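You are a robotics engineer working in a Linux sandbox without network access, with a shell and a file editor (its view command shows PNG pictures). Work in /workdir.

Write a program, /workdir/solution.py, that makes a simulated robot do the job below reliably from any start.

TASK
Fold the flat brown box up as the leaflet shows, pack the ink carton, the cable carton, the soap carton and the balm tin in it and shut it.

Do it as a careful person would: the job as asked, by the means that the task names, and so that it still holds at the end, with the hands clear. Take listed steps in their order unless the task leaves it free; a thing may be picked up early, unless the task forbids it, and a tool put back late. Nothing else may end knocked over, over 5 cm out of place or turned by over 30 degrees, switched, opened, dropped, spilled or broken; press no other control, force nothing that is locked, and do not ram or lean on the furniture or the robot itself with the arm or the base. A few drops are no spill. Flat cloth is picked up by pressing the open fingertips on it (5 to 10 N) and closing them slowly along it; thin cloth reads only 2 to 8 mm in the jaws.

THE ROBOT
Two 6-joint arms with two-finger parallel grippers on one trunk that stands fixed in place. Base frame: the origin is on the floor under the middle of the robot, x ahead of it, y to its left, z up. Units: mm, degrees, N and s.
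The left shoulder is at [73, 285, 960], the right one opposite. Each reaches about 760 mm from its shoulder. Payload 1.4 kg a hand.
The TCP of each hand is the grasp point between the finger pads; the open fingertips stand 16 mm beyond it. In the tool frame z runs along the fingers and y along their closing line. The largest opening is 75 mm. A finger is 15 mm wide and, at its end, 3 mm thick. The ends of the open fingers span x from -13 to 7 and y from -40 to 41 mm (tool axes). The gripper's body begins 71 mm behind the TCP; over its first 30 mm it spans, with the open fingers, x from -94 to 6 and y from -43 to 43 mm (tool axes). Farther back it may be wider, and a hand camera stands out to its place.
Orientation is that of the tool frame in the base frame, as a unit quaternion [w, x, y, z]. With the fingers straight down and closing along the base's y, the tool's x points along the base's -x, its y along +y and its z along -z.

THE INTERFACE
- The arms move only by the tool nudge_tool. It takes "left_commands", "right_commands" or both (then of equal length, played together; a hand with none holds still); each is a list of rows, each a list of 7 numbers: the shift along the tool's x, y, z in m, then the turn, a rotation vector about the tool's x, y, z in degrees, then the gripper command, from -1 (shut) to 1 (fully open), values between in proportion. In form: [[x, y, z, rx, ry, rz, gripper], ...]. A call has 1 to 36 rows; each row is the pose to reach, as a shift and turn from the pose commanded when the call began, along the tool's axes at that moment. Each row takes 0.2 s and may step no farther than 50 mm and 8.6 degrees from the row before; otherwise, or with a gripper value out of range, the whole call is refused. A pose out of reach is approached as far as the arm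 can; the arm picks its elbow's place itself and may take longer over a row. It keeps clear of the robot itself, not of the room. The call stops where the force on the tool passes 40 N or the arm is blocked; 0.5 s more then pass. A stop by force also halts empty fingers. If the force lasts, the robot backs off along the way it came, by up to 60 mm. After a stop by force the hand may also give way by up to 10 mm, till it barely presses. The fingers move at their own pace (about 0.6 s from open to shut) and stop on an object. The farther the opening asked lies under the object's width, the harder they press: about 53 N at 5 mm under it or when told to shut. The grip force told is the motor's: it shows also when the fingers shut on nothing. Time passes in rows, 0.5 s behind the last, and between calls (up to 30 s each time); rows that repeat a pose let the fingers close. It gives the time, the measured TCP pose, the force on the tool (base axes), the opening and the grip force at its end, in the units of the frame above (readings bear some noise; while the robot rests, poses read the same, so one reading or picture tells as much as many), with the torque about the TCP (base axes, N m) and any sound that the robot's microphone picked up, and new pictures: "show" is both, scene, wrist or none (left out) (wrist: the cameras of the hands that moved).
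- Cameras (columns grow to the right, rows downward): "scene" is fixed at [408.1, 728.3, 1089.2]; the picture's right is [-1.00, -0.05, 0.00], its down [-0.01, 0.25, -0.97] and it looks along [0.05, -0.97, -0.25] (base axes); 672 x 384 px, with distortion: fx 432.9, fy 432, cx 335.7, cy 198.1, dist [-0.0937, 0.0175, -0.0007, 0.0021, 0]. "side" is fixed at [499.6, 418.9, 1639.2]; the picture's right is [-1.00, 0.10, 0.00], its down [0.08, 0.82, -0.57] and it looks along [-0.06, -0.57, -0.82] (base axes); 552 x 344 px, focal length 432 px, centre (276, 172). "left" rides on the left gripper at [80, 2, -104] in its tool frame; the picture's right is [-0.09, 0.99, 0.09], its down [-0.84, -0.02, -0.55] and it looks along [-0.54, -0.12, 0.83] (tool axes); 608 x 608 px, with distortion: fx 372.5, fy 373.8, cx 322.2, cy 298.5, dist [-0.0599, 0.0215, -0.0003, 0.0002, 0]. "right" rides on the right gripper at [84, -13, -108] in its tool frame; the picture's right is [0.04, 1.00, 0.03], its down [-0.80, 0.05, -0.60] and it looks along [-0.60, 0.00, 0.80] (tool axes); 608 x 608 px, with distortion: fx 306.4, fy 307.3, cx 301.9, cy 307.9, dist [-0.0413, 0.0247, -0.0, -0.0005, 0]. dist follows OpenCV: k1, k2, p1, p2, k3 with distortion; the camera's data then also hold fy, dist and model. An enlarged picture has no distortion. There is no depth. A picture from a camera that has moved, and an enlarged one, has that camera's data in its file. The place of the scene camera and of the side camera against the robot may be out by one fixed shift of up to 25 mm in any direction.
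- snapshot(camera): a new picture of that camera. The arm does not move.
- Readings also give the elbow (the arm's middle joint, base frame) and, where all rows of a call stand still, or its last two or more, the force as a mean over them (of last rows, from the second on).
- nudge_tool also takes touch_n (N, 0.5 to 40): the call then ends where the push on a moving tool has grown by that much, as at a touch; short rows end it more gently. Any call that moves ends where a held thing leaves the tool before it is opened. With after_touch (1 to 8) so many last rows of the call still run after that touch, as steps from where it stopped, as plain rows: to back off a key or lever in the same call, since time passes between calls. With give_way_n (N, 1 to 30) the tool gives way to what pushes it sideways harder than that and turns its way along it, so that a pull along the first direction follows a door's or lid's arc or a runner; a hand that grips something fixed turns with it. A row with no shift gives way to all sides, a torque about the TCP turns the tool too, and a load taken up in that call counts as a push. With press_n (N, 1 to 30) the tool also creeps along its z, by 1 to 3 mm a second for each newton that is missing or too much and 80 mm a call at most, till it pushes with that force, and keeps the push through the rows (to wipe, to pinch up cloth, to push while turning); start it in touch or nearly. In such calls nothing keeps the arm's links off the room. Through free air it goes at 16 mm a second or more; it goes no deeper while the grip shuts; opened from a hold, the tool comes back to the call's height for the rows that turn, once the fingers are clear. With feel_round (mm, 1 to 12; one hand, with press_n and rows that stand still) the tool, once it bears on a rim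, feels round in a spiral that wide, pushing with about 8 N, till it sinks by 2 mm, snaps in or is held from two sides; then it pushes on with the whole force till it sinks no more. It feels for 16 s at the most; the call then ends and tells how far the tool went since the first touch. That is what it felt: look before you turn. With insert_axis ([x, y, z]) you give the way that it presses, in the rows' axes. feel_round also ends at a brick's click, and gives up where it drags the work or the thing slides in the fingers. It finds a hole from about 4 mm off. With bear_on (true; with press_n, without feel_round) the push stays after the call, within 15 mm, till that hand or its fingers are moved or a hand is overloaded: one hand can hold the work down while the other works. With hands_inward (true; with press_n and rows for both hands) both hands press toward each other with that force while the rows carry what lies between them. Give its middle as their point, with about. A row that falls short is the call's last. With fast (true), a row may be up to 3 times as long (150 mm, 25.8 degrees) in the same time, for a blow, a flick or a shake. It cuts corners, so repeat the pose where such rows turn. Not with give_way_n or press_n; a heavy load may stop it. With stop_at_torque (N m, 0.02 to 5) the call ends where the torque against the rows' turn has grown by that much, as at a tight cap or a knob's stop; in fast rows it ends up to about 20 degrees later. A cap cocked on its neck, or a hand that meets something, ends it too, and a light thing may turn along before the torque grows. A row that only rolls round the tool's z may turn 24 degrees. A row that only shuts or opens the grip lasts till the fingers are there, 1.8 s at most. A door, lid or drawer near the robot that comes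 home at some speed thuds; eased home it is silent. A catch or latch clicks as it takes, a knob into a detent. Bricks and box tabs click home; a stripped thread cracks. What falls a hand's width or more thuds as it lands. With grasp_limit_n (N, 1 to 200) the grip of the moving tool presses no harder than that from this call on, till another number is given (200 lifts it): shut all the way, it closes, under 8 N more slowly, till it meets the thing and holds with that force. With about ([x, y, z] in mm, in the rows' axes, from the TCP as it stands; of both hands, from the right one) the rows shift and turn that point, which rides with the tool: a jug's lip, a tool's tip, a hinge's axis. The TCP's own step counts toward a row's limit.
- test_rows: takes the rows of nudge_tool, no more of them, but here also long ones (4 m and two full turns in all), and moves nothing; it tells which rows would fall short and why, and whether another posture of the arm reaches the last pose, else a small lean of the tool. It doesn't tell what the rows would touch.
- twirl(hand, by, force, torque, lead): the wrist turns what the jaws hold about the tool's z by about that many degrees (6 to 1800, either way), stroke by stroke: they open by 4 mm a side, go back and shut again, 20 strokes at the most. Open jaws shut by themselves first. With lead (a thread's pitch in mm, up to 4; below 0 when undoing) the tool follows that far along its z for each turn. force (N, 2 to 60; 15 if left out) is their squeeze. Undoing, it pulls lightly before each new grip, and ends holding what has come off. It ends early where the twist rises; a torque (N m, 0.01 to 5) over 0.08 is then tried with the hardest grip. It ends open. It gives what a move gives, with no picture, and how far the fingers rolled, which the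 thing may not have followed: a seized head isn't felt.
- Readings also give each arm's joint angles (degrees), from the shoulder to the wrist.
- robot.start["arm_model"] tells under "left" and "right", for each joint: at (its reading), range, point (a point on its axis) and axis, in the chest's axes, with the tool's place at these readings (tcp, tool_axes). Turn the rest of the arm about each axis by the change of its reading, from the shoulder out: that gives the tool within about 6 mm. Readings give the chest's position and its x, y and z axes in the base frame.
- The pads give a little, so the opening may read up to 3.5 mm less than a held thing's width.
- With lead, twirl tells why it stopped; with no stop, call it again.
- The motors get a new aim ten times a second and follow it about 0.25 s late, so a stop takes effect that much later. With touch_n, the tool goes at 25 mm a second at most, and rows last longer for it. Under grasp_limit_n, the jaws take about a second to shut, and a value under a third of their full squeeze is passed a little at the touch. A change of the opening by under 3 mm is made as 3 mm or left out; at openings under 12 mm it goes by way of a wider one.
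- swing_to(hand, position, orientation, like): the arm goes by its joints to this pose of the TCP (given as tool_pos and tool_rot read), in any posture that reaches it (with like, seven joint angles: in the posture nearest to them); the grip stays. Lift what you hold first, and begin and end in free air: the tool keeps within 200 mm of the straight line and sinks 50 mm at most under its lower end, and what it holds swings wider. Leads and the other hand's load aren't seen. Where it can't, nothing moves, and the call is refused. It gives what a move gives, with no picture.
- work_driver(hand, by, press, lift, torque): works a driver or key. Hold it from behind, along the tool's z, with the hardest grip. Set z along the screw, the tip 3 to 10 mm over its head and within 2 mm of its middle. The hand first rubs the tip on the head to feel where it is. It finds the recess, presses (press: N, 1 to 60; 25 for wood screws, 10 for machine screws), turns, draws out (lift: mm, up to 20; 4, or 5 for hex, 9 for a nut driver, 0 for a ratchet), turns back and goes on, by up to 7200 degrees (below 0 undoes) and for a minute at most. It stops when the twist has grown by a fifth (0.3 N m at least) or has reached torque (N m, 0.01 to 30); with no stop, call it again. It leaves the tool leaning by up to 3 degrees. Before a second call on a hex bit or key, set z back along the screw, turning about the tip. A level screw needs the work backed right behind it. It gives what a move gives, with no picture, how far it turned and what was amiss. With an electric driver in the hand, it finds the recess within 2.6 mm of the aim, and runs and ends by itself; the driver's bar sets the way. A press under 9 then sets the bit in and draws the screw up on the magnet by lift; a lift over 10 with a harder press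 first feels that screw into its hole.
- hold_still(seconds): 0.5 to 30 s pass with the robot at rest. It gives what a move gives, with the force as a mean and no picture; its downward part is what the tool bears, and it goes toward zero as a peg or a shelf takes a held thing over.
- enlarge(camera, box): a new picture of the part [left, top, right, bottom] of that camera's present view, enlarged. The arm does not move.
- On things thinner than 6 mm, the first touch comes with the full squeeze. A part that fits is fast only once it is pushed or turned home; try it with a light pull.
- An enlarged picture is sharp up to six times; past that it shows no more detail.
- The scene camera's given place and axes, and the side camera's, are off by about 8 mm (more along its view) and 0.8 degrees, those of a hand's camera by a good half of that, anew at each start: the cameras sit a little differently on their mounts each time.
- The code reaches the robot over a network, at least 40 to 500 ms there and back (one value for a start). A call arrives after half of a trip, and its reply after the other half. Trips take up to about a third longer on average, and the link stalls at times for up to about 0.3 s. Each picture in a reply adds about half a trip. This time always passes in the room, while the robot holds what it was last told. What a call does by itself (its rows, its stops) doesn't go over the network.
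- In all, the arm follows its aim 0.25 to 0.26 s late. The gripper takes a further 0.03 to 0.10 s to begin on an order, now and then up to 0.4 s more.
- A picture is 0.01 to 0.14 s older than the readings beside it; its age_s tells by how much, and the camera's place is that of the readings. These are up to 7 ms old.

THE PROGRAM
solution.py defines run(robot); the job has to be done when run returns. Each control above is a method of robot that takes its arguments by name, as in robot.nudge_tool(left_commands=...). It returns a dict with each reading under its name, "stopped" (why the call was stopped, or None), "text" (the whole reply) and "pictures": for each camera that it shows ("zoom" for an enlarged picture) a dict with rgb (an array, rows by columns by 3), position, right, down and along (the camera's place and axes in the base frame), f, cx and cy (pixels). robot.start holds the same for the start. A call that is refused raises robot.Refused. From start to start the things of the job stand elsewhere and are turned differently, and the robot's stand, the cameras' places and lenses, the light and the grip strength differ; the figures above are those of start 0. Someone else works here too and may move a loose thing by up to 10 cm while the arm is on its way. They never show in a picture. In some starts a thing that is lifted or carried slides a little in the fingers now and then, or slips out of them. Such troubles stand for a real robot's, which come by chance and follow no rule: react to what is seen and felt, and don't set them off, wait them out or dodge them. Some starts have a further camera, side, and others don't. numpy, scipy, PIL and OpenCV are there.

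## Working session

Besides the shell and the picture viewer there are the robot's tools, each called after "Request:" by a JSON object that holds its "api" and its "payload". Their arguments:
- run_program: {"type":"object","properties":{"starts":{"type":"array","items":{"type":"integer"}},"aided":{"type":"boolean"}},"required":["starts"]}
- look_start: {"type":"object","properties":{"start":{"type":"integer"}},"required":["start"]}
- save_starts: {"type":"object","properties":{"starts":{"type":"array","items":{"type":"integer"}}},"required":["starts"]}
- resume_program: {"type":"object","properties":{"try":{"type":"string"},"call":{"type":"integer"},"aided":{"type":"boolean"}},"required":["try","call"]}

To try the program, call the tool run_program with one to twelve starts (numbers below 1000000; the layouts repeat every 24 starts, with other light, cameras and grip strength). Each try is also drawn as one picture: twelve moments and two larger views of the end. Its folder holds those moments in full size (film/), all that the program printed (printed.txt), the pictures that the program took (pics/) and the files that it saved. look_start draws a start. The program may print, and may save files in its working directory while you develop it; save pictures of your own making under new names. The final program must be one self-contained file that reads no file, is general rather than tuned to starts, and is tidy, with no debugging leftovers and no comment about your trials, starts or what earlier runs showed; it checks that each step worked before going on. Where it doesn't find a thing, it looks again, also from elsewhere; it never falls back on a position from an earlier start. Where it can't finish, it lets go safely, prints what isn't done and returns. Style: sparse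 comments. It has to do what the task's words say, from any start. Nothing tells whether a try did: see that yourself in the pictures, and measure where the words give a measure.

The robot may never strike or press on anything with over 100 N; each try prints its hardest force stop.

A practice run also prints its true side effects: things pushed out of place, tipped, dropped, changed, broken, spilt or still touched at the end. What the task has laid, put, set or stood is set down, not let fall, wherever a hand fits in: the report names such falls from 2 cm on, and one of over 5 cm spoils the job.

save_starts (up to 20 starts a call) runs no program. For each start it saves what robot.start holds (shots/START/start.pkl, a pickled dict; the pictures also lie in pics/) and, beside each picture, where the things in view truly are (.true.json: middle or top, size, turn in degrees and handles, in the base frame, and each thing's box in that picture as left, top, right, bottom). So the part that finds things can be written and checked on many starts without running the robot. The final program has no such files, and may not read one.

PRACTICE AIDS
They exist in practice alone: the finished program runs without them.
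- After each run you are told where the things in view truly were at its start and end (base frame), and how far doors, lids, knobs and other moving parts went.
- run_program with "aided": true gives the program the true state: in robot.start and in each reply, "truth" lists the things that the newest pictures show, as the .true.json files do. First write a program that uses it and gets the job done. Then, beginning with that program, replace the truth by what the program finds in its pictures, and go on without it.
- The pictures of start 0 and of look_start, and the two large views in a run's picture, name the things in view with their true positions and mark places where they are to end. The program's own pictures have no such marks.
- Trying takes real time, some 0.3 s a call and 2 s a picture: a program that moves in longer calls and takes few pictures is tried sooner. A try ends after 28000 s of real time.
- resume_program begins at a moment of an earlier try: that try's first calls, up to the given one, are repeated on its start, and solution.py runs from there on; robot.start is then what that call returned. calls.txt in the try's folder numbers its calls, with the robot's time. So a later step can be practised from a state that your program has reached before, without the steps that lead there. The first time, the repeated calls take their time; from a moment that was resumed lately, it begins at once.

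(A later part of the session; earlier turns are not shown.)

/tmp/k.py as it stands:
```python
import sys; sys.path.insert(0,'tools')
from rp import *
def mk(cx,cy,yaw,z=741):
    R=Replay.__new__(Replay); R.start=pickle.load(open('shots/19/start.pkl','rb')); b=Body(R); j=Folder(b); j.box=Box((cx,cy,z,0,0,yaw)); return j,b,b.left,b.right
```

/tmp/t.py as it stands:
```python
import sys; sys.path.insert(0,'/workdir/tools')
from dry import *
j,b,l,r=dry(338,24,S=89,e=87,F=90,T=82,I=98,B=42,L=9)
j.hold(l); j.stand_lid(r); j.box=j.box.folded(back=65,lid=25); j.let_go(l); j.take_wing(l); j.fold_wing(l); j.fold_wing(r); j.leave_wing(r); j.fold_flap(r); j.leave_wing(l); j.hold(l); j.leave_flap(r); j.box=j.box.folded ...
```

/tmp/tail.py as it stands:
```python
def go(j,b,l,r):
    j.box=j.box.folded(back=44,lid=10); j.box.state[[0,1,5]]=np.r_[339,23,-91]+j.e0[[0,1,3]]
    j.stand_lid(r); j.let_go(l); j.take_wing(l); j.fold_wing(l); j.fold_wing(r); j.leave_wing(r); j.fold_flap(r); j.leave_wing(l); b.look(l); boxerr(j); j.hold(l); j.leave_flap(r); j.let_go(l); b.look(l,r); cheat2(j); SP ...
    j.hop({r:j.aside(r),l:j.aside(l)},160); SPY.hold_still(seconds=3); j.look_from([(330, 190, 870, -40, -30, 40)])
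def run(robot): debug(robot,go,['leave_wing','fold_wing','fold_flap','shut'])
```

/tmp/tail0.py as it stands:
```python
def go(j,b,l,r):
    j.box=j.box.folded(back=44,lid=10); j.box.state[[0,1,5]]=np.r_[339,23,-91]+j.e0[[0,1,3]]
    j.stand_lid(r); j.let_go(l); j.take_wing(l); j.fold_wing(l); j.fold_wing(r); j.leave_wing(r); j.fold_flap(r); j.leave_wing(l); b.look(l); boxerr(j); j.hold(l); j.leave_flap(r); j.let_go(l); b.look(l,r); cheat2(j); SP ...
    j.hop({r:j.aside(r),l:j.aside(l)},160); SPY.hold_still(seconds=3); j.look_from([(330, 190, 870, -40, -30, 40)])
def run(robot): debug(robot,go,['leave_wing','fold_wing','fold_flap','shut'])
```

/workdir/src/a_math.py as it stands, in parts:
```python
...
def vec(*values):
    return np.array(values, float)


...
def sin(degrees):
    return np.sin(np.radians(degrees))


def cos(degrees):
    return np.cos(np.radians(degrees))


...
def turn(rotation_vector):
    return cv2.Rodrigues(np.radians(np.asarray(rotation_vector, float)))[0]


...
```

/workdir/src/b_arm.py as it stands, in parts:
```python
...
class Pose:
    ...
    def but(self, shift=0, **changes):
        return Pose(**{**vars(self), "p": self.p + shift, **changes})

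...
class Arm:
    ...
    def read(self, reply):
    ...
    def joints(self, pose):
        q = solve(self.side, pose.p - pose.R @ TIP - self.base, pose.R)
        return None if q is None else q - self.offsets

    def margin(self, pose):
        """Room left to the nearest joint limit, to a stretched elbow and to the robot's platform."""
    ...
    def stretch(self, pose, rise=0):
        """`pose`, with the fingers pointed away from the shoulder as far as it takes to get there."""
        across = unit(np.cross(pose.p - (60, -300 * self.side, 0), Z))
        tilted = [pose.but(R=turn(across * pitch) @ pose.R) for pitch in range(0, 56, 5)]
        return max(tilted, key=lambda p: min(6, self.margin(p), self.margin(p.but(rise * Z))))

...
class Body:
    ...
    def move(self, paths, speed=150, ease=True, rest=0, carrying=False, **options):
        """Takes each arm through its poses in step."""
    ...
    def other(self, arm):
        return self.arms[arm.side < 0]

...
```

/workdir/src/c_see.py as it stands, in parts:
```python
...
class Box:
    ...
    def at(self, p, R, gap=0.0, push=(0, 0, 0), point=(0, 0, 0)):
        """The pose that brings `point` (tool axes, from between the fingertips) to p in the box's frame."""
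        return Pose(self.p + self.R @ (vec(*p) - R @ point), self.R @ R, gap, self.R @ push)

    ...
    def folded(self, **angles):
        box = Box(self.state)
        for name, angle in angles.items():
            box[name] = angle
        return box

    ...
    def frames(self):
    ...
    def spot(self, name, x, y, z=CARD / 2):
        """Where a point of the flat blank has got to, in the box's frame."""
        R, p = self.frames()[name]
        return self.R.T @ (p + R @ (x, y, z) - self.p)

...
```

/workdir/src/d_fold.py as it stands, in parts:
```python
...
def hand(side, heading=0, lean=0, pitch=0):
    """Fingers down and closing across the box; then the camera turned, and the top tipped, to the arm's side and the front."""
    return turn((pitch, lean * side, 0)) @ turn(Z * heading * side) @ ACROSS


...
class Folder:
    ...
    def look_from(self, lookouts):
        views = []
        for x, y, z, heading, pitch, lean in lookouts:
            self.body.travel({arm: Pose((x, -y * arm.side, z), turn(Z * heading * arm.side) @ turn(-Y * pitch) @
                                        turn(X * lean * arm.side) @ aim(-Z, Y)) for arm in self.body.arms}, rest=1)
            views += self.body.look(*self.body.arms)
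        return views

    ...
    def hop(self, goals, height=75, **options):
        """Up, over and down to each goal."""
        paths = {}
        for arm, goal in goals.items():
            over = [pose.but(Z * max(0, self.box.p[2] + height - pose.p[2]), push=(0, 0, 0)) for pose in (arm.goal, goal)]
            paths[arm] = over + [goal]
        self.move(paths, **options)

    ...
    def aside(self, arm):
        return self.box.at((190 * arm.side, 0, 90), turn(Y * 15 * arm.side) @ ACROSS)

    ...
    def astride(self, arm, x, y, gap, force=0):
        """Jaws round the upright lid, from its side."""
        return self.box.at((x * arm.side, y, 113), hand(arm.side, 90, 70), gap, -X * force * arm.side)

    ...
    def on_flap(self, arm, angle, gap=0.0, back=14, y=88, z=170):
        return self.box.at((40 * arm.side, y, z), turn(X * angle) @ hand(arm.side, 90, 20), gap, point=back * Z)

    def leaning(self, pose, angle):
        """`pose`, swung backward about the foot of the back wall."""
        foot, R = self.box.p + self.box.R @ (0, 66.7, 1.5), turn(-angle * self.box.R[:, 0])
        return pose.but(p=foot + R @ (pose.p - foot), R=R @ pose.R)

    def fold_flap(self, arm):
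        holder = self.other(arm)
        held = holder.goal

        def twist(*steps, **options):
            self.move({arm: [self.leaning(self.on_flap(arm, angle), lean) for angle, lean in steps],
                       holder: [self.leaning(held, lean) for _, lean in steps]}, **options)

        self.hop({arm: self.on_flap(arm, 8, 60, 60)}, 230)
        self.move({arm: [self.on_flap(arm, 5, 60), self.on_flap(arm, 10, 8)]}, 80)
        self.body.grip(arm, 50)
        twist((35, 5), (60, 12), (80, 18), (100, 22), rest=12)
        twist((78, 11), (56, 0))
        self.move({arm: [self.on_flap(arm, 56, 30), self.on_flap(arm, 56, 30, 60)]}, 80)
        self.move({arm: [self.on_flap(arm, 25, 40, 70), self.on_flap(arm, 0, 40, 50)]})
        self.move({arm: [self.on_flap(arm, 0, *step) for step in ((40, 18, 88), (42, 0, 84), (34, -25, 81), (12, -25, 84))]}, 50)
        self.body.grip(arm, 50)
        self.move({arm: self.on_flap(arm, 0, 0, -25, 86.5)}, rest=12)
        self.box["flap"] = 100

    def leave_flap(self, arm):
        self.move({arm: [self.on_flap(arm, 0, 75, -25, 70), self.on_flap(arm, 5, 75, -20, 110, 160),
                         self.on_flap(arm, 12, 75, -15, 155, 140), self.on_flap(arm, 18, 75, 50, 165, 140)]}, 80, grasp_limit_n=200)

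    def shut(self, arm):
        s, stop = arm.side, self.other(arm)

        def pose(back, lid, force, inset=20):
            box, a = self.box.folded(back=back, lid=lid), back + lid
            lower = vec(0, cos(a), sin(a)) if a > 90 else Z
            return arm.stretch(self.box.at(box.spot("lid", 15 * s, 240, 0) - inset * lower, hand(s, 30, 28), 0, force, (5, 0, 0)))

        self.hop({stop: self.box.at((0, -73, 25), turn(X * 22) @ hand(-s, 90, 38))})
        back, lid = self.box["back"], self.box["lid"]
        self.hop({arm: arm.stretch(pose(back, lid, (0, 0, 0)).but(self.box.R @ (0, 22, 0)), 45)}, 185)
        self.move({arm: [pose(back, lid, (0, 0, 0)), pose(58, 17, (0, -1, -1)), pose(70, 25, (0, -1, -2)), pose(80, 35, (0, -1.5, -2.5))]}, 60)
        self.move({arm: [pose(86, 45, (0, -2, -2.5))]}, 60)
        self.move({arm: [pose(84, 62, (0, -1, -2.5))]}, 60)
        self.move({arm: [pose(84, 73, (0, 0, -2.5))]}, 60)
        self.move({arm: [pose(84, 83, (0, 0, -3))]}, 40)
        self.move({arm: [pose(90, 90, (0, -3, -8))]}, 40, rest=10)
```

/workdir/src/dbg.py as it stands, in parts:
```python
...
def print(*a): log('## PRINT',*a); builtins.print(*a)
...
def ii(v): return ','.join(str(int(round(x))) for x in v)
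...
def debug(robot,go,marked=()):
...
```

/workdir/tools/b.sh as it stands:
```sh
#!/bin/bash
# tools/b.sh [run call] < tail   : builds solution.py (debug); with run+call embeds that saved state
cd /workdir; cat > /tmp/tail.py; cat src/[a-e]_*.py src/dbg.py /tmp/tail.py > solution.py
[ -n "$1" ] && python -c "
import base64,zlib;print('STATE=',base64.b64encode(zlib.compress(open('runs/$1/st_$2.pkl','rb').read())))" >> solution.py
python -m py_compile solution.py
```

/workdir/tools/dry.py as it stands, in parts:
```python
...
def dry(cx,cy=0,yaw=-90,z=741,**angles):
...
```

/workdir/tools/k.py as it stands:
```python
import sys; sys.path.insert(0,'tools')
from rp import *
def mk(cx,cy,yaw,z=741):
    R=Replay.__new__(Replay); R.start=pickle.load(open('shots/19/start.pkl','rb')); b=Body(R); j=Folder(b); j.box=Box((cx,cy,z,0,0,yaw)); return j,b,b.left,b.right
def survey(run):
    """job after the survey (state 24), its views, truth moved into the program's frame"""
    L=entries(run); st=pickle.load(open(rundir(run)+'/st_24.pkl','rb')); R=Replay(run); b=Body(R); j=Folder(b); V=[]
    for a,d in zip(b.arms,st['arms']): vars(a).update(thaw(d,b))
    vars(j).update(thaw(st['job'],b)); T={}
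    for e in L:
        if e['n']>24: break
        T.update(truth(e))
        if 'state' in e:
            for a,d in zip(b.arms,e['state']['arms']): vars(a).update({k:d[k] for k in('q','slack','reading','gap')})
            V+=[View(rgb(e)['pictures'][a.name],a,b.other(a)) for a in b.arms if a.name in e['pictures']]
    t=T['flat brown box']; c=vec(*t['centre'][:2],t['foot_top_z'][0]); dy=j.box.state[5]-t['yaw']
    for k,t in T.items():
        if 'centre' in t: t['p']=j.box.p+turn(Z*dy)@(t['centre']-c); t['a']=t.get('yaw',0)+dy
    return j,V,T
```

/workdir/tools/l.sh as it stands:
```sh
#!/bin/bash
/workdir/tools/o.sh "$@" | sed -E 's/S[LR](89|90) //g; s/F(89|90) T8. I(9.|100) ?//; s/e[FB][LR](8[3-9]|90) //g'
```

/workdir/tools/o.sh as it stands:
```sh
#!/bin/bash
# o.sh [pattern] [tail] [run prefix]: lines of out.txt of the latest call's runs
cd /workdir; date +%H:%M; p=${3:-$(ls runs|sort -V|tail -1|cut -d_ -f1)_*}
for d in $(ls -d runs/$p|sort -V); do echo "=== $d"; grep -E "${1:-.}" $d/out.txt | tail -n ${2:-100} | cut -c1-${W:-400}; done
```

Request:
{"api": "resume_program", "payload": {"try": "038_start19", "call": 127, "aided": true}}

```text
start 19: the program ran to its end; ended at 469 s after 50 calls; force stops 1, the hardest at 53 N; side effects: flat box front is still touched; flat box lid is still touched; picture: runs/042_start19/film.png
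truly, at the start (base frame, mm): flat brown box middle [431.0, 29.0, 742.0], turned -87.0 degrees; ink carton middle [458.0, 304.0, 750.0], turned -101.0 degrees; flat brown box inside top [433.0, 30.0, 744.0], turned -87.0 degrees; cable carton middle [485.0, -168.0, 749.0], turned -94.0 degrees; soap carton middle [331.0, 285.0, 750.0], turned -9.0 degrees; balm tin middle [356.0, -170.0, 750.0], turned -111.0 degrees; flat brown box right front ear middle [345.0, -96.0, 742.0], turned to -0.0 degrees (shut 90.0, open 0.0); flat brown box left front ear middle [333.0, 146.0, 742.0], turned to -0.0 degrees (shut 90.0, open 0.0); flat brown box inner wall middle [283.0, 22.0, 742.0], turned to -0.0 degrees (shut 90.0, open 0.0); flat brown box wall top middle [311.0, 24.0, 742.0], turned to -0.0 degrees (shut 90.0, open 0.0); flat brown box front wall middle [339.0, 25.0, 742.0], turned to -0.0 degrees (shut 90.0, open 0.0); flat brown box left side middle [425.0, 151.0, 742.0], turned to 0.0 degrees (shut 90.0, open 0.0); flat brown box right side middle [437.0, -92.0, 742.0], turned to 0.0 degrees (shut 90.0, open 0.0); flat brown box left back ear middle [516.0, 155.0, 742.0], turned to 0.0 degrees (shut 90.0, open 0.0); flat brown box right back ear middle [528.0, -87.0, 742.0], turned to 0.0 degrees (shut 90.0, open 0.0); flat brown box back wall middle [523.0, 34.0, 742.0], turned to -0.0 degrees (shut 90.0, open 0.0)
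truly, at the end (base frame, mm): flat brown box middle [328.0, 8.0, 742.0], turned -105.0 degrees; ink carton middle [458.0, 304.0, 750.0], turned -101.0 degrees; cable carton middle [485.0, -168.0, 749.0], turned -94.0 degrees; soap carton middle [331.0, 285.0, 750.0], turned -9.0 degrees; balm tin middle [356.0, -170.0, 750.0], turned -111.0 degrees; flat brown box front wall middle [263.0, 25.0, 768.0], turned to 89.4 degrees (shut 90.0, open 0.0); flat brown box inner wall middle [270.0, 23.0, 768.0], turned to 86.0 degrees (shut 90.0, open 0.0); flat brown box wall top middle [267.0, 24.0, 792.0], turned to 93.2 degrees (shut 90.0, open 0.0); flat brown box lid middle [336.0, 6.0, 813.0], turned to 70.0 degrees (shut 90.0, open 0.0); flat brown box lid flap middle [273.0, 23.0, 814.0], turned to 90.1 degrees (shut 90.0, open 0.0); flat brown box right lid wing middle [304.0, -78.0, 797.0], turned to 99.4 degrees (shut 90.0, open 0.0); flat brown box back wall middle [392.0, -9.0, 768.0], turned to 90.5 degrees (shut 90.0, open 0.0); flat brown box right side middle [303.0, -85.0, 768.0], turned to 89.5 degrees (shut 90.0, open 0.0); flat brown box left lid wing middle [350.0, 93.0, 797.0], turned to 103.4 degrees (shut 90.0, open 0.0); flat brown box right back ear middle [371.0, -75.0, 768.0], turned to 90.0 degrees (shut 90.0, open 0.0); flat brown box left side middle [353.0, 102.0, 768.0], turned to 89.5 degrees (shut 90.0, open 0.0)
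truly, parts that move: flat brown box right front ear turns from 90 (shut) to 0 (open) degrees: -0 at the start, -0 to -0 on the way, -0 at the end; flat brown box left front ear turns from 90 (shut) to 0 (open) degrees: -0 at the start, -0 to -0 on the way, -0 at the end; flat brown box inner wall turns from 90 (shut) to 0 (open) degrees: -0 at the start, -0 to 99.4 on the way, 86 at the end; flat brown box wall top turns from 90 (shut) to 0 (open) degrees: -0 at the start, -0 to 93.2 on the way, 93.2 at the end; flat brown box front wall turns from 90 (shut) to 0 (open) degrees: -0 at the start, -0 to 89.7 on the way, 89.4 at the end; flat brown box left side turns from 90 (shut) to 0 (open) degrees: 0 at the start, 0 to 89.5 on the way, 89.5 at the end; flat brown box right side turns from 90 (shut) to 0 (open) degrees: 0 at the start, 0 to 89.5 on the way, 89.5 at the end; flat brown box left back ear turns from 90 (shut) to 0 (open) degrees: 0 at the start, 0 to 88.4 on the way, 85.9 at the end
exception
```

```bash
cd /workdir && tools/l.sh . 42
```

```text
11:02
=== runs/042_start19
## 142 380s fold_wing(left) | 343,20,743,-90,0 F90? T81 I98? B72 L18 wL172 wR9
143 fold_wing R 84,63,132 d 0,1,0 f 0,0,0 g2 | 343,20,743,-90,0 T81 B72 L18 wL172 wR107
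144 fold_wing R 107,64,132 d 2,0,0 f 0,-1,2 g2 | 342,18,743,-90,0 T81 B72 L18 wL172 wR64
145 fold_wing R 119,39,180 d 1,2,2 f 0,1,-2 g30 | 341,18,743,-89,0 T81 B72 L18 wL172 wR58
146 fold_wing R 136,80,110 d 1,-3,-3 f 0,0,1 g40 | 341,17,743,-89,0 T81 B72 L18 wL172 wR58
147 fold_wing L -70,85,111 d -1,-2,-2 f 2,1,0 g5 R 73,87,113 d 4,3,0 f -7,0,-4 g10 | 342,20,743,-89,0 T81 B71 L18 wL172 wR162
148 fold_wing/grip R 73,88,113 d 4,4,0 f -7,0,-4 g6 | 342,21,743,-90,0 T81 B72 L18 wL172 wR172
149 fold_wing R 73,88,113 d 4,1,0 f -5,0,-3 g5 | 342,21,743,-90,0 T81 B72 L18 wL172 wR172
## 149 402s fold_wing(right) | 342,21,743,-90,0 F90? T81 I98? B72 L18 wL172 wR172
150 leave_wing R 171,28,112 d 1,-2,-1 f -5,1,-3 g75 | 342,19,743,-89,0 T81 B72 L18 wL172 wR100
## 150 406s leave_wing(right) | 342,19,743,-89,0 F90? T81 I98? B72 L18 wL172 wR100
151 fold_flap/hop R 62,79,222 d 2,-2,-4 f 2,-2,9 g61 | 342,19,743,-89,0 T81 I98 B72 L17 wL172 wR100
152 fold_flap R 47,89,184 d 2,4,1 f 0,-1,2 g9 | 341,18,743,-89,0 T81 I98 B72 L17 fl6 wL172 wR100
153 fold_flap/grip R 48,88,183 d 3,3,0 f 0,-1,2 g2 | 341,19,743,-90,0 T81 I98 B72 L17 fl11 wL172 wR100
154 fold_flap/twist L -69,125,97 d 0,-1,-1 f 1,0,-1 g5 R 49,138,156 d 4,2,4 f -1,0,-1 g2 | 341,21,743,-90,0 T81 B47 L21 fl100 wL172 wR100
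155 fold_flap/twist L -70,84,111 d -1,-3,-2 f 0,1,0 g5 R 48,79,180 d 3,2,2 f -1,2,-2 g2 | 340,20,743,-90,0 T81 B72 L17 fl58 wL172 wR100
156 fold_flap R 62,42,202 d 2,0,0 f 0,-1,0 g30 | 342,18,743,-89,0 T81 B72 L17 fl55 wL172 wR100
157 fold_flap R 58,89,217 d 1,1,0 f 0,0,1 g40 | 343,17,743,-89,0 T81 I98 B72 L17 fl55 wL172 wR100
158 fold_flap R 41,90,151 d 10,6,5 f -3,0,-8 g11 | 342,18,743,-88,0 T81 B67 L24 fl156 wL172 wR100
159 fold_flap/grip R 41,89,151 d 10,5,4 f -3,0,-8 g10 | 343,19,743,-89,0 T81 B66 L26 fl157 wL172 wR100
160 fold_flap R 41,89,151 d 10,2,4 f -2,0,-4 g10 | 344,19,743,-89,0 T81 B66 L26 fl157 wL172 wR100
## 160 433s fold_flap(right) | 344,19,743,-89,0 F90? T81 I98? B66 L26 fl157 wL172 wR100
161 leave_wing L -167,27,114 d 3,-3,1 f -3,0,2 g75 | 344,20,742,-89,0 T81 B64 L29 fl157 wL172 wR100
## 161 436s leave_wing(left) | 344,20,742,-89,0 F90? T81 I98? B64 L29 fl157 wL172 wR100
## box 339,24,741,-91 err [-5.  3.  0. -2.] sup 0.00 B44 L10 fl100 wL100 wR100
163 hold/hop L -57,-65,28 d -2,-2,-2 f -1,0,2 g44 | 344,20,742,-89,0 L30 fl157 wL172 wR100
164 hold/grip L -56,-62,28 d -1,1,-2 f -1,0,1 g9 | 341,20,742,-89,0 L33 fl157 wL172 wR100
165 leave_flap R 57,150,183 d 0,-1,-1 f 1,-1,3 g75 | 340,19,743,-90,0 B45 L15 fl94 wL104 wR100
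166 let_go L -56,-63,28 d -1,0,-2 f -4,0,8 g41 | 340,19,742,-90,0 B44 L14 fl94 wL104 wR100
167 let_go/hop L -206,-65,73 d -1,-1,-2 f 0,0,0 g41 | 340,19,742,-90,0 T82 B44 L14 fl94 wL104 wR100
## 169 449s open | 340,19,742,-90,0 F90? T82 I97? B44 L14 fl94 wL104 wR100
170 shut/hop L -3,-75,23 d -3,-2,-2 f 2,1,-3 g0 | 340,19,742,-90,0 B44 L14 fl94 wR100
171 shut/hop R 14,193,121 d 1,-2,-1 f 0,0,1 g0 | 340,19,742,-90,0 B44 L14 fl94 wL104 wR100
172 shut R 19,30,143 d 6,-7,-3 f 1,0,1 g0 | 335,10,755,-99,10 B85 L22 fl94 wL103 wR99
173 shut R 21,2,129 d 8,-6,-3 f -1,-1,-3 g0 | 335,7,758,-101,13 B90 L34 fl94 wL103 wR99
174 shut R 19,-10,109 d 6,-1,-3 f -1,-1,-2 g0 | 332,6,755,-103,11 B90 L52 fl94 wL103 wR99
175 shut R 17,-14,92 d 4,5,-2 f -1,-1,-3 g0 | 331,7,751,-104,7 B90 L65 fl94 wL103 wR99
176 shut R 18,-17,80 d 5,7,2 f -5,-2,-11 g0 | 328,6,742,-106,0 B90 L69 fl94 wL103 wR99
177 shut R 15,-16,79 d 3,16,24 f -29,-7,-60 g0 | 328,8,742,-105,0 F89 T93 I86 B90 L70 fl90 wL103 wR99
## > 177 shut stopped in row 5 (right hand): the force on the tool passed its limit at 53 N (the readings are from after the stop); the commande
## EXC <run_path>.Failed: stopped in row 5 (right hand): the force on the tool passed its limit at 53 N (the readings are from after the stop); the commanded pose is now the measured one [('go', 1190), ('w', 1170), ('shut', 1102), ('move', 256), ('play', 273)]
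## 177 469s end | 328,8,742,-105,0 SL89? eBL86? F89 T93 I86 B90 L70 fl90 wL103 wR99
```

```bash
cd /workdir && python - <<'E'
s=open('src/d_fold.py').read()
a=s.index("    def shut")
s=s[:a]+'''    def shut(self, arm):
        s, helper = arm.side, self.other(arm)

        def pose(back, lid, force, inset=20):
            box, a = self.box.folded(back=back, lid=lid), back + lid
            lower = vec(0, cos(a), sin(a)) if a > 90 else Z
            return arm.stretch(self.box.at(box.spot("lid", 15 * s, 240, 0) - inset * lower, hand(s, 45, 28), 0, force, (5, 0, 0)))

        def front(y, z, gap=0.0, down=0):
            return self.box.at((-20 * s, y, z), turn(X * 35) @ hand(-s, 90, 28), gap, -down * Z, (3, 0, 0))

        self.hop({helper: front(-63, 52, 24)})
        self.move({helper: front(-63, 41, 20, 5)}, 40)
        back, lid = self.box["back"], self.box["lid"]
        self.hop({arm: arm.stretch(pose(back, lid, (0, 0, 0)).but(self.box.R @ (0, 22, 0)), 55)}, 185)
        self.move({arm: [pose(back, lid, (0, 0, 0)), pose(58, 17, (0, -1, -1)), pose(70, 25, (0, -1, -2)), pose(80, 35, (0, -1, -2)),
                         pose(86, 45, (0, -1, -2)), pose(87, 60, (0, 0, -2))]}, 60)
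        self.move({helper: [front(-63, 60, 22), front(-75, 68)]}, 60)
        self.move({arm: pose(87, 68, (0, 0, -2))}, 60)
        self.move({helper: front(-45, 68)}, 40)
        self.move({arm: pose(87, 76, (0, 0, -2)), helper: front(-48, 59)}, 40)
        self.move({arm: pose(87, 82, (0, 0, -2)), helper: front(-75, 62)}, 40)
        self.move({helper: front(-75, 35)}, 40)
        self.move({arm: [pose(88, 90, (0, -1, -4)), pose(90, 90, (0, -2, -10))]}, 40, rest=15)
'''
open('src/d_fold.py','w').write(s)
E
python /tmp/t.py | sed -E 's/[LR]f:(F|T|I|eF.)=[0-9] ?//g' | tail -12
tools/b.sh 042_start19 169 <<'E'
def go(j,b,l,r):
    j.shut(r)
    j.move({r:r.goal.but(15*Z,push=(0,0,0))},40)
    j.hop({r:j.aside(r),l:j.aside(l)},160); SPY.hold_still(seconds=3); j.look_from([(330, 190, 870, -40, -30, 40)])
def run(robot): debug(robot,go,['leave_wing','fold_wing','fold_flap','shut'])
E
```

```text
39 leave_flap r:23J3 gap 41 j5-fA Rf:L=0 Rf:fl=0
40 let_go l:29plat  
41 let_go/hop l:24J6  
42 shut/hop l:14plat  
43 shut l:9plat  
44 shut/hop r:5J3  
45 shut r:11J3  Rf:L=0 Rf:fl=0
46 shut l:12plat  
47 shut r:40J3  
48 shut l:20plat gap 21 body-body 
49 shut r:42J3 l:22plat gap 19 body-body 
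50 shut r:43J3 l:12plat gap 25 body-body Traceback (most recent call last):
  File "/tmp/t.py", line 4, in <module>
    j.hold(l); j.stand_lid(r); j.box=j.box.folded(back=65,lid=25); j.let_go(l); j.take_wing(l); j.fold_wing(l); j.fold_wing(r); j.leave_wing(r); j.fold_flap(r); j.leave_wing(l); j.hold(l); j.leave_flap(r); j.box=j.box.folded(back=44,lid=10); j.let_go(l); j.shut(r); print(b.robot.t)
                                                                                                                                                                                                                                                               ~~~~~~^^^
  File "<string>", line 1108, in shut
  File "<string>", line 255, in move
rp.Failed: the left hand cannot reach [262.  41. 777.]
```

Request:
{"api": "resume_program", "payload": {"try": "042_start19", "call": 169, "aided": true}}

```text
start 19: the program ran to its end; ended at 474 s after 10 calls; force stops 1, the hardest at 46 N; side effects: flat box front is still touched; flat box inner is still touched; flat box lid is still touched; flat box flap is still touched; picture: runs/043_start19/film.png
truly, at the start (base frame, mm): flat brown box middle [431.0, 29.0, 742.0], turned -87.0 degrees; ink carton middle [458.0, 304.0, 750.0], turned -101.0 degrees; flat brown box inside top [433.0, 30.0, 744.0], turned -87.0 degrees; cable carton middle [485.0, -168.0, 749.0], turned -94.0 degrees; soap carton middle [331.0, 285.0, 750.0], turned -9.0 degrees; balm tin middle [356.0, -170.0, 750.0], turned -111.0 degrees; flat brown box right front ear middle [345.0, -96.0, 742.0], turned to -0.0 degrees (shut 90.0, open 0.0); flat brown box left front ear middle [333.0, 146.0, 742.0], turned to -0.0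 degrees (shut 90.0, open 0.0); flat brown box inner wall middle [283.0, 22.0, 742.0], turned to -0.0 degrees (shut 90.0, open 0.0); flat brown box wall top middle [311.0, 24.0, 742.0], turned to -0.0 degrees (shut 90.0, open 0.0); flat brown box front wall middle [339.0, 25.0, 742.0], turned to -0.0 degrees (shut 90.0, open 0.0); flat brown box left side middle [425.0, 151.0, 742.0], turned to 0.0 degrees (shut 90.0, open 0.0); flat brown box right side middle [437.0, -92.0, 742.0], turned to 0.0 degrees (shut 90.0, open 0.0); flat brown box left back ear middle [516.0, 155.0, 742.0], turned to 0.0 degrees (shut 90.0, open 0.0); flat brown box right back ear middle [528.0, -87.0, 742.0], turned to 0.0 degrees (shut 90.0, open 0.0); flat brown box back wall middle [523.0, 34.0, 742.0], turned to -0.0 degrees (shut 90.0, open 0.0)
truly, at the end (base frame, mm): flat brown box middle [310.0, 36.0, 756.0], turned -92.0 degrees; ink carton middle [458.0, 304.0, 750.0], turned -101.0 degrees; cable carton middle [485.0, -168.0, 749.0], turned -94.0 degrees; soap carton middle [331.0, 285.0, 750.0], turned -9.0 degrees; balm tin middle [356.0, -170.0, 750.0], turned -111.0 degrees; flat brown box wall top middle [238.0, 36.0, 794.0], turned to 79.5 degrees (shut 90.0, open 0.0); flat brown box lid middle [305.0, 32.0, 825.0], turned to 72.8 degrees (shut 90.0, open 0.0); flat brown box inner wall middle [246.0, 37.0, 771.0], turned to 100.2 degrees (shut 90.0, open 0.0); flat brown box front wall middle [239.0, 37.0, 769.0], turned to 89.5 degrees (shut 90.0, open 0.0); flat brown box lid flap middle [247.0, 34.0, 813.0], turned to 105.7 degrees (shut 90.0, open 0.0); flat brown box back wall middle [371.0, 32.0, 793.0], turned to 89.4 degrees (shut 90.0, open 0.0); flat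 brown box right back ear middle [365.0, -36.0, 789.0], turned to 89.6 degrees (shut 90.0, open 0.0); flat brown box right lid wing middle [298.0, -56.0, 802.0], turned to 99.4 degrees (shut 90.0, open 0.0); flat brown box left lid wing middle [302.0, 121.0, 813.0], turned to 103.4 degrees (shut 90.0, open 0.0); flat brown box left side middle [308.0, 131.0, 787.0], turned to 89.3 degrees (shut 90.0, open 0.0); flat brown box right side middle [302.0, -62.0, 775.0], turned to 89.4 degrees (shut 90.0, open 0.0)
truly, parts that move: flat brown box right front ear turns from 90 (shut) to 0 (open) degrees: -0 at the start, -0 to -0 on the way, -0 at the end; flat brown box left front ear turns from 90 (shut) to 0 (open) degrees: -0 at the start, -0 to -0 on the way, -0 at the end; flat brown box inner wall turns from 90 (shut) to 0 (open) degrees: -0 at the start, -0 to 100.3 on the way, 100.2 at the end; flat brown box wall top turns from 90 (shut) to 0 (open) degrees: -0 at the start, -0 to 82.4 on the way, 79.5 at the end; flat brown box front wall turns from 90 (shut) to 0 (open) degrees: -0 at the start, -0 to 89.7 on the way, 89.5 at the end; flat brown box left side turns from 90 (shut) to 0 (open) degrees: 0 at the start, 0 to 89.3 on the way, 89.3 at the end; flat brown box right side turns from 90 (shut) to 0 (open) degrees: 0 at the start, 0 to 89.5 on the way, 89.4 at the end; flat brown box left back ear turns from 90 (shut) to 0 (open) degrees: 0 at the start, 0 to 88.4 on the way, 85.8 at the end
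exception
```

```bash
cd /workdir && tools/l.sh . 42
```

```text
11:09
=== runs/043_start19
170 shut/hop L -20,-66,50 d -3,-2,-3 f -2,-2,4 g25 | 340,19,742,-90,0 B44 L14 fl94 wR100
171 shut L -24,-65,39 d -6,-2,-4 f 1,0,-5 g20 | 336,19,743,-89,0 B43 L14 fl94 wR100
172 shut/hop R 13,192,122 d 1,-1,0 f 0,0,0 g0 | 336,19,743,-89,0 L14 fl94 wL104 wR100
173 shut R 18,-3,109 d 6,10,-2 f -2,-2,-3 g0 | 321,15,758,-101,13 B90 L44 fl93 wL103 wR99
174 shut L -32,-92,52 d -15,-16,-17 f 1,2,5 g12 | 315,35,775,-91,20 B90 L56 fl108 wL103 wR99
175 shut R 6,-13,105 d -6,7,7 f -2,-1,-9 g0 | 310,39,769,-90,18 B90 L56 fl108 wL103 wR99
176 shut L -30,-78,44 d -12,-32,-26 f 0,5,6 g12 | 323,25,764,-96,15 B90 L56 fl108 wL103 wR99
177 shut L -31,-78,37 d -14,-30,-23 f 2,9,-4 g12 R 8,-2,91 d -4,23,6 f -4,-3,-11 g0 | 324,27,758,-95,13 B90 L64 fl113 wL103 wR99
178 shut L -36,-97,41 d -19,-21,-22 f -3,-5,24 g14 R 2,-14,82 d -10,14,8 f -1,-2,-9 g0 | 307,36,756,-92,10 F90 T79 I100 B90 L70 fl107 wL103 wR99
179 shut L -36,-95,39 d -19,-19,3 f 32,60,-106 g14 | 310,36,756,-92,11 F90 T79 I100 B90 L73 fl106 wL103 wR99
## > 179 shut stopped in row 3 (left hand): the force on the tool passed its limit at 46 N (the readings are from after the stop); the commanded
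## EXC <run_path>.Failed: stopped in row 3 (left hand): the force on the tool passed its limit at 46 N (the readings are from after the stop); the commanded pose is now the measured one [('go', 1196), ('w', 1177), ('shut', 1108), ('move', 256), ('play', 273)]
## 179 474s end | 310,36,756,-92,11 SR89? eBL86? F90 T79 I100 B90 L73 fl106 wL103 wR99
```

```bash
cd /workdir
python - <<'E'
s=open('src/d_fold.py').read()
a=s.index("    def leaning"); b=s.index("    def fold_flap")
s=s[:a]+'''    def with_lid(self, pose, back, lid):
        """Where a pose on the upright lid goes as the two creases under it are folded."""
        (R0, p0), (R1, p1) = (self.box.folded(back=b, lid=a).frames()["lid"] for b, a in ((68, 22), (back, lid)))
        return pose.but(p=p1 + R1 @ R0.T @ (pose.p - p0), R=R1 @ R0.T @ pose.R)

'''+s[b:]
s=s.replace("self.leaning(self.on_flap(arm, angle), lean)","self.with_lid(self.on_flap(arm, angle), 68 - lean, 22)").replace("self.leaning(held, lean)","self.with_lid(held, 68 - lean, 22)")
a=s.index("    def leave_flap")
s=s[:a]+'''    def leave_flap(self, arm):
        self.move({arm: [self.on_flap(arm, 0, 75, -25, 70), self.on_flap(arm, 5, 75, 30, 70)]}, 80)

    def on_lid(self, arm, lid, down=2, lift=0):
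        spot = self.box.folded(back=87, lid=lid).spot("lid", 25 * arm.side, 205, -lift)
        return self.box.at(spot, hand(arm.side, 70, 30), 0, -down * Z, (5, 0, 0))

    def lower_lid(self, arm):
        """Leads the lid down by its clinched wing, till the other hand can keep it there."""
        presser = self.other(arm)
        held = arm.goal
        self.move({presser: self.on_lid(presser, 63, 0).but(self.box.R @ (110 * presser.side, 60, 110))})
        self.move({arm: [self.with_lid(held, *step) for step in ((78, 30), (84, 40), (87, 52), (87, 63))]}, 60)
        self.move({presser: self.on_lid(presser, 63, 0, 30)})
        self.move({presser: self.on_lid(presser, 63)}, 40)
        self.move({arm: [self.with_lid(self.astride(arm, *step), 87, 63) for step in ((69, 88, 30), (95, 88, 34), (140, 88, 34))]},
                  60, grasp_limit_n=200)

    def shut(self, arm):
        s, helper = arm.side, self.other(arm)

        def front(y, z, x=35):
            return self.box.at((-x * s, y, z), turn(X * 30) @ hand(-s, 90, 35), point=(3, 0, 0))

        self.move({helper: [front(-60, 90, 150), front(-85, 75, 100), front(-80, 68)]})
        self.move({arm: self.on_lid(arm, 68)}, 60)
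        self.move({helper: front(-45, 68)}, 40)
        self.move({arm: self.on_lid(arm, 77), helper: front(-48, 59)}, 40)
        self.move({arm: self.on_lid(arm, 82), helper: front(-80, 62)}, 40)
        self.move({arm: [self.on_lid(arm, 92, 4), self.on_lid(arm, 93, 12)]}, 40, rest=15)
'''
open('src/d_fold.py','w').write(s)
E
sed -i 's/j.leave_wing(l); j.hold(l); j.leave_flap(r);.*j.shut(r)/j.leave_flap(r); j.lower_lid(l); j.box=j.box.folded(back=87,lid=63); j.shut(r)/' /tmp/t.py
python /tmp/t.py | sed -E 's/[LR]f:(F|T|I|eF.)=[0-9] ?//g' | tail -14
tools/b.sh 042_start19 160 <<'E'
def go(j,b,l,r):
    j.leave_flap(r); j.lower_lid(l); j.shut(r)
    j.move({r:r.goal.but(15*Z,push=(0,0,0))},40)
    j.hop({r:j.aside(r),l:j.aside(l)},160); SPY.hold_still(seconds=3); j.look_from([(330, 190, 870, -40, -30, 40)])
def run(robot): debug(robot,go,['lower_lid','fold_wing','fold_flap','shut'])
E
```

```text
24 fold_wing r:23J5  Lf:L=0 Lf:fl=0 Lf:wL=0 Rf:L=0 Rf:fl=0 Rf:wR=0 Rb:wR=4
25 leave_wing r:18J5  Lf:L=0 Lf:fl=0 Lf:wL=0 Rf:L=6 Rf:fl=6 Rf:wR=0
26 fold_flap/hop r:18J5  Lf:L=0 Lf:fl=0 Lf:wL=0
27 fold_flap r:25J3  Lf:L=0 Lf:fl=0 Lf:wL=0 Rf:fl=0
28 fold_flap/grip r:29J3  Lf:L=0 Lf:fl=0 Lf:wL=0 Rf:fl=0
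29 fold_flap/twist r:22J4 l:17J5  Lf:L=0 Lf:fl=0 Lf:wL=0 Rf:fl=0 Rf:L=0 Rb:wR=3
30 fold_flap/twist r:34J4 l:17J5  Rf:L=0 Rf:fl=0 Lf:L=0 Lf:fl=0 Lf:wL=0
31 fold_flap r:39plat  Lf:L=0 Lf:fl=0 Lf:wL=0 Rf:fl=4
32 fold_flap r:13J4  Lf:L=0 Lf:fl=0 Lf:wL=0
33 fold_flap r:15J4  Lf:L=0 Lf:fl=0 Lf:wL=0 Rf:L=1 Rf:fl=1 Rb:fl=6
34 fold_flap/grip r:24J3  Lf:L=0 Lf:fl=0 Lf:wL=0 Rf:L=0 Rf:fl=0 Rb:fl=6
35 fold_flap r:23J3  Lf:L=0 Lf:fl=0 Lf:wL=0 Rf:L=0 Rf:fl=0 Rb:fl=6
36 leave_flap r:24J3  Lf:L=0 Lf:fl=0 Lf:wL=0 Rf:L=4 Rf:fl=0
37 lower_lid r:26J4  Lf:L=0 Lf:fl=0 Lf:wL=0Traceback (most recent call last):
  File "/tmp/t.py", line 4, in <module>
    j.hold(l); j.stand_lid(r); j.box=j.box.folded(back=65,lid=25); j.let_go(l); j.take_wing(l); j.fold_wing(l); j.fold_wing(r); j.leave_wing(r); j.fold_flap(r); j.leave_flap(r); j.lower_lid(l); j.box=j.box.folded(back=87,lid=63); j.shut(r); print(b.robot.t)
                                                                                                                                                                                  ~~~~~~~~~~~^^^
  File "<string>", line 1094, in lower_lid
  File "<string>", line 255, in move
rp.Failed: the left hand cannot reach [352.  93. 826.]
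```

```bash
cd /workdir && cat > /tmp/t2.py <<'E'
import sys; sys.path.insert(0,'/workdir/tools')
from dry import *
for cx in (340,365,390):
  j,b,l,r=dry(cx,20,S=89,e=87,F=90,T=82,I=98,B=65,L=25)
  for arm in (l,r):
   for hd,lean in ((90,70),(90,60),(90,45),(-90,70),(-90,60)):
    o=[]
    for B,L in ((46,22),(68,22),(84,40),(87,52),(87,63)):
        p=j.with_lid(j.box.at((69*arm.side,86.5,113),hand(arm.side,hd,lean)),B,L); q=arm.joints(p); o.append(f'{B+L}:{arm.margin(p):.0f}'+(' ['+ii(q)+']' if L>=52 and q is not None else ''))
    print(cx,arm.name[0],hd,lean,*o)
E
python /tmp/t2.py
```

```text
340 l 90 70 68:17 90:20 124:23 139:12 [14,30,161,-76,32,-73] 150:-14 [15,46,164,-102,34,-77]
340 l 90 60 68:24 90:30 124:22 139:10 [20,22,165,-70,47,-72] 150:-13 [22,42,168,-101,51,-76]
340 l 90 45 68:14 90:41 124:24 139:10 [32,12,165,-57,72,-68] 150:-4 [36,33,170,-92,78,-72]
340 l -90 70 68:17 90:17 124:18 139:20 [5,46,144,-67,24,98] 150:3 [5,53,146,-85,25,96]
340 l -90 60 68:20 90:18 124:19 139:20 [7,39,151,-66,35,98] 150:1 [7,49,153,-87,36,96]
340 r 90 70 68:17 90:23 124:25 139:7 [23,33,159,-81,40,-67] 150:-15 [25,47,161,-103,43,-72]
340 r 90 60 68:25 90:32 124:25 139:14 [30,25,161,-72,55,-67] 150:-10 [32,41,164,-98,60,-72]
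340 r 90 45 68:16 90:40 124:28 139:15 [40,15,160,-57,79,-64] 150:3 [45,32,164,-85,86,-69]
340 r -90 70 68:1 90:1 124:7 139:12 [13,49,143,-76,31,106] 150:-2 [13,55,144,-90,32,102]
340 r -90 60 68:9 90:7 124:10 139:13 [15,41,150,-72,43,105] 150:-3 [16,50,151,-91,45,101]
365 l 90 70 68:17 90:19 124:26 139:18 [12,31,156,-70,30,-74] 150:-6 [13,44,159,-94,32,-77]
365 l 90 60 68:18 90:30 124:28 139:16 [18,23,159,-65,45,-73] 150:-4 [20,39,163,-92,48,-77]
365 l 90 45 68:4 90:37 124:30 139:15 [29,14,160,-54,69,-70] 150:3 [32,32,165,-85,74,-74]
365 l -90 70 68:17 90:18 124:19 139:21 [5,47,138,-61,24,97] 150:10 [5,53,140,-78,24,96]
365 l -90 60 68:20 90:19 124:19 139:21 [6,40,145,-60,35,97] 150:7 [7,48,148,-81,36,96]
365 r 90 70 68:17 90:22 124:30 139:13 [21,33,153,-75,38,-68] 150:-7 [23,45,156,-95,41,-73]
365 r 90 60 68:19 90:32 124:30 139:19 [27,26,156,-67,53,-68] 150:-3 [29,39,159,-91,57,-73]
365 r 90 45 68:5 90:36 124:34 139:20 [37,18,155,-54,76,-66] 150:7 [40,32,160,-81,82,-71]
365 r -90 70 68:3 90:2 124:8 139:12 [12,49,138,-70,30,106] 150:4 [12,55,139,-84,31,102]
365 r -90 60 68:10 90:8 124:11 139:14 [14,42,144,-66,41,104] 150:4 [15,49,146,-84,43,101]
390 l 90 70 68:15 90:19 124:25 139:24 [11,32,150,-64,29,-75] 150:2 [12,43,153,-86,31,-78]
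390 l 90 60 68:8 90:30 124:34 139:22 [17,25,153,-60,44,-74] 150:3 [18,38,158,-85,46,-78]
390 l 90 45 68:-99 90:33 124:35 139:20 [26,17,155,-51,66,-72] 150:8 [29,31,161,-80,71,-75]
390 l -90 70 68:17 90:18 124:19 139:21 [4,48,132,-56,23,97] 150:16 [4,53,134,-72,24,95]
390 l -90 60 68:18 90:19 124:20 139:21 [6,41,139,-55,35,97] 150:14 [6,48,142,-74,35,95]
390 r 90 70 68:17 90:22 124:31 139:18 [19,34,148,-70,37,-69] 150:-1 [20,44,151,-89,39,-74]
390 r 90 60 68:9 90:31 124:36 139:25 [24,27,150,-63,51,-69] 150:3 [26,39,154,-85,54,-74]
390 r 90 45 68:-99 90:32 124:39 139:25 [34,20,150,-51,73,-68] 150:11 [37,32,156,-77,78,-72]
390 r -90 70 68:4 90:4 124:9 139:13 [11,50,132,-64,29,105] 150:10 [11,55,133,-78,30,101]
390 r -90 60 68:11 90:9 124:12 139:15 [13,43,138,-61,41,103] 150:10 [13,49,141,-78,42,100]
```

```bash
cd /workdir && python - <<'E'
s=open('src/d_fold.py').read()
a=s.index("    def on_lid")
t=s[a:].replace("(87, 52), (87, 63)","(86, 54)").replace(", 87, 63)",", 86, 54)").replace("presser, 63","presser, 53").replace("205, -lift","195, -lift")
t=t.replace("self.move({arm: self.on_lid(arm, 68)}, 60)","self.move({arm: [self.on_lid(arm, 60), self.on_lid(arm, 68)]}, 60)")
open('src/d_fold.py','w').write(s[:a]+t)
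E
sed -i 's/lid=63/lid=53/' /tmp/t.py; python /tmp/t.py | sed -E 's/[LR]f:(F|T|I|eF.)=[0-9] ?//g' | tail -12;  cp /tmp/tail.py /tmp/tail0.py; tools/b.sh 042_start19 160 < /tmp/tail0.py
```

```text
37 lower_lid r:22J4  Lf:L=0 Lf:fl=0 Lf:wL=0
38 lower_lid l:10J4  Lf:L=0 Lf:fl=0 Lf:wL=0
39 lower_lid r:28J4  Rf:fl=0
40 lower_lid r:37J3  Rf:fl=0 Rb:fl=0
41 lower_lid l:10J4  Rf:fl=1 Rb:fl=0 Lf:wL=8
42 shut l:4plat  Rf:L=0
43 shut r:41J3  Rf:L=0 Rf:fl=8
44 shut l:15plat  Rf:L=0 Rf:fl=8 Lf:fl=0
45 shut r:42J3 l:17plat  Lf:fl=1 Rf:L=0 Rf:fl=0
46 shut r:43J3 l:13plat  Rf:L=0 Rf:fl=0 Rb:L=6 Rb:fl=7
47 shut r:44J3  Rf:L=0 Rb:L=0 Rf:fl=0 Rb:fl=0
132.20000000000002
```

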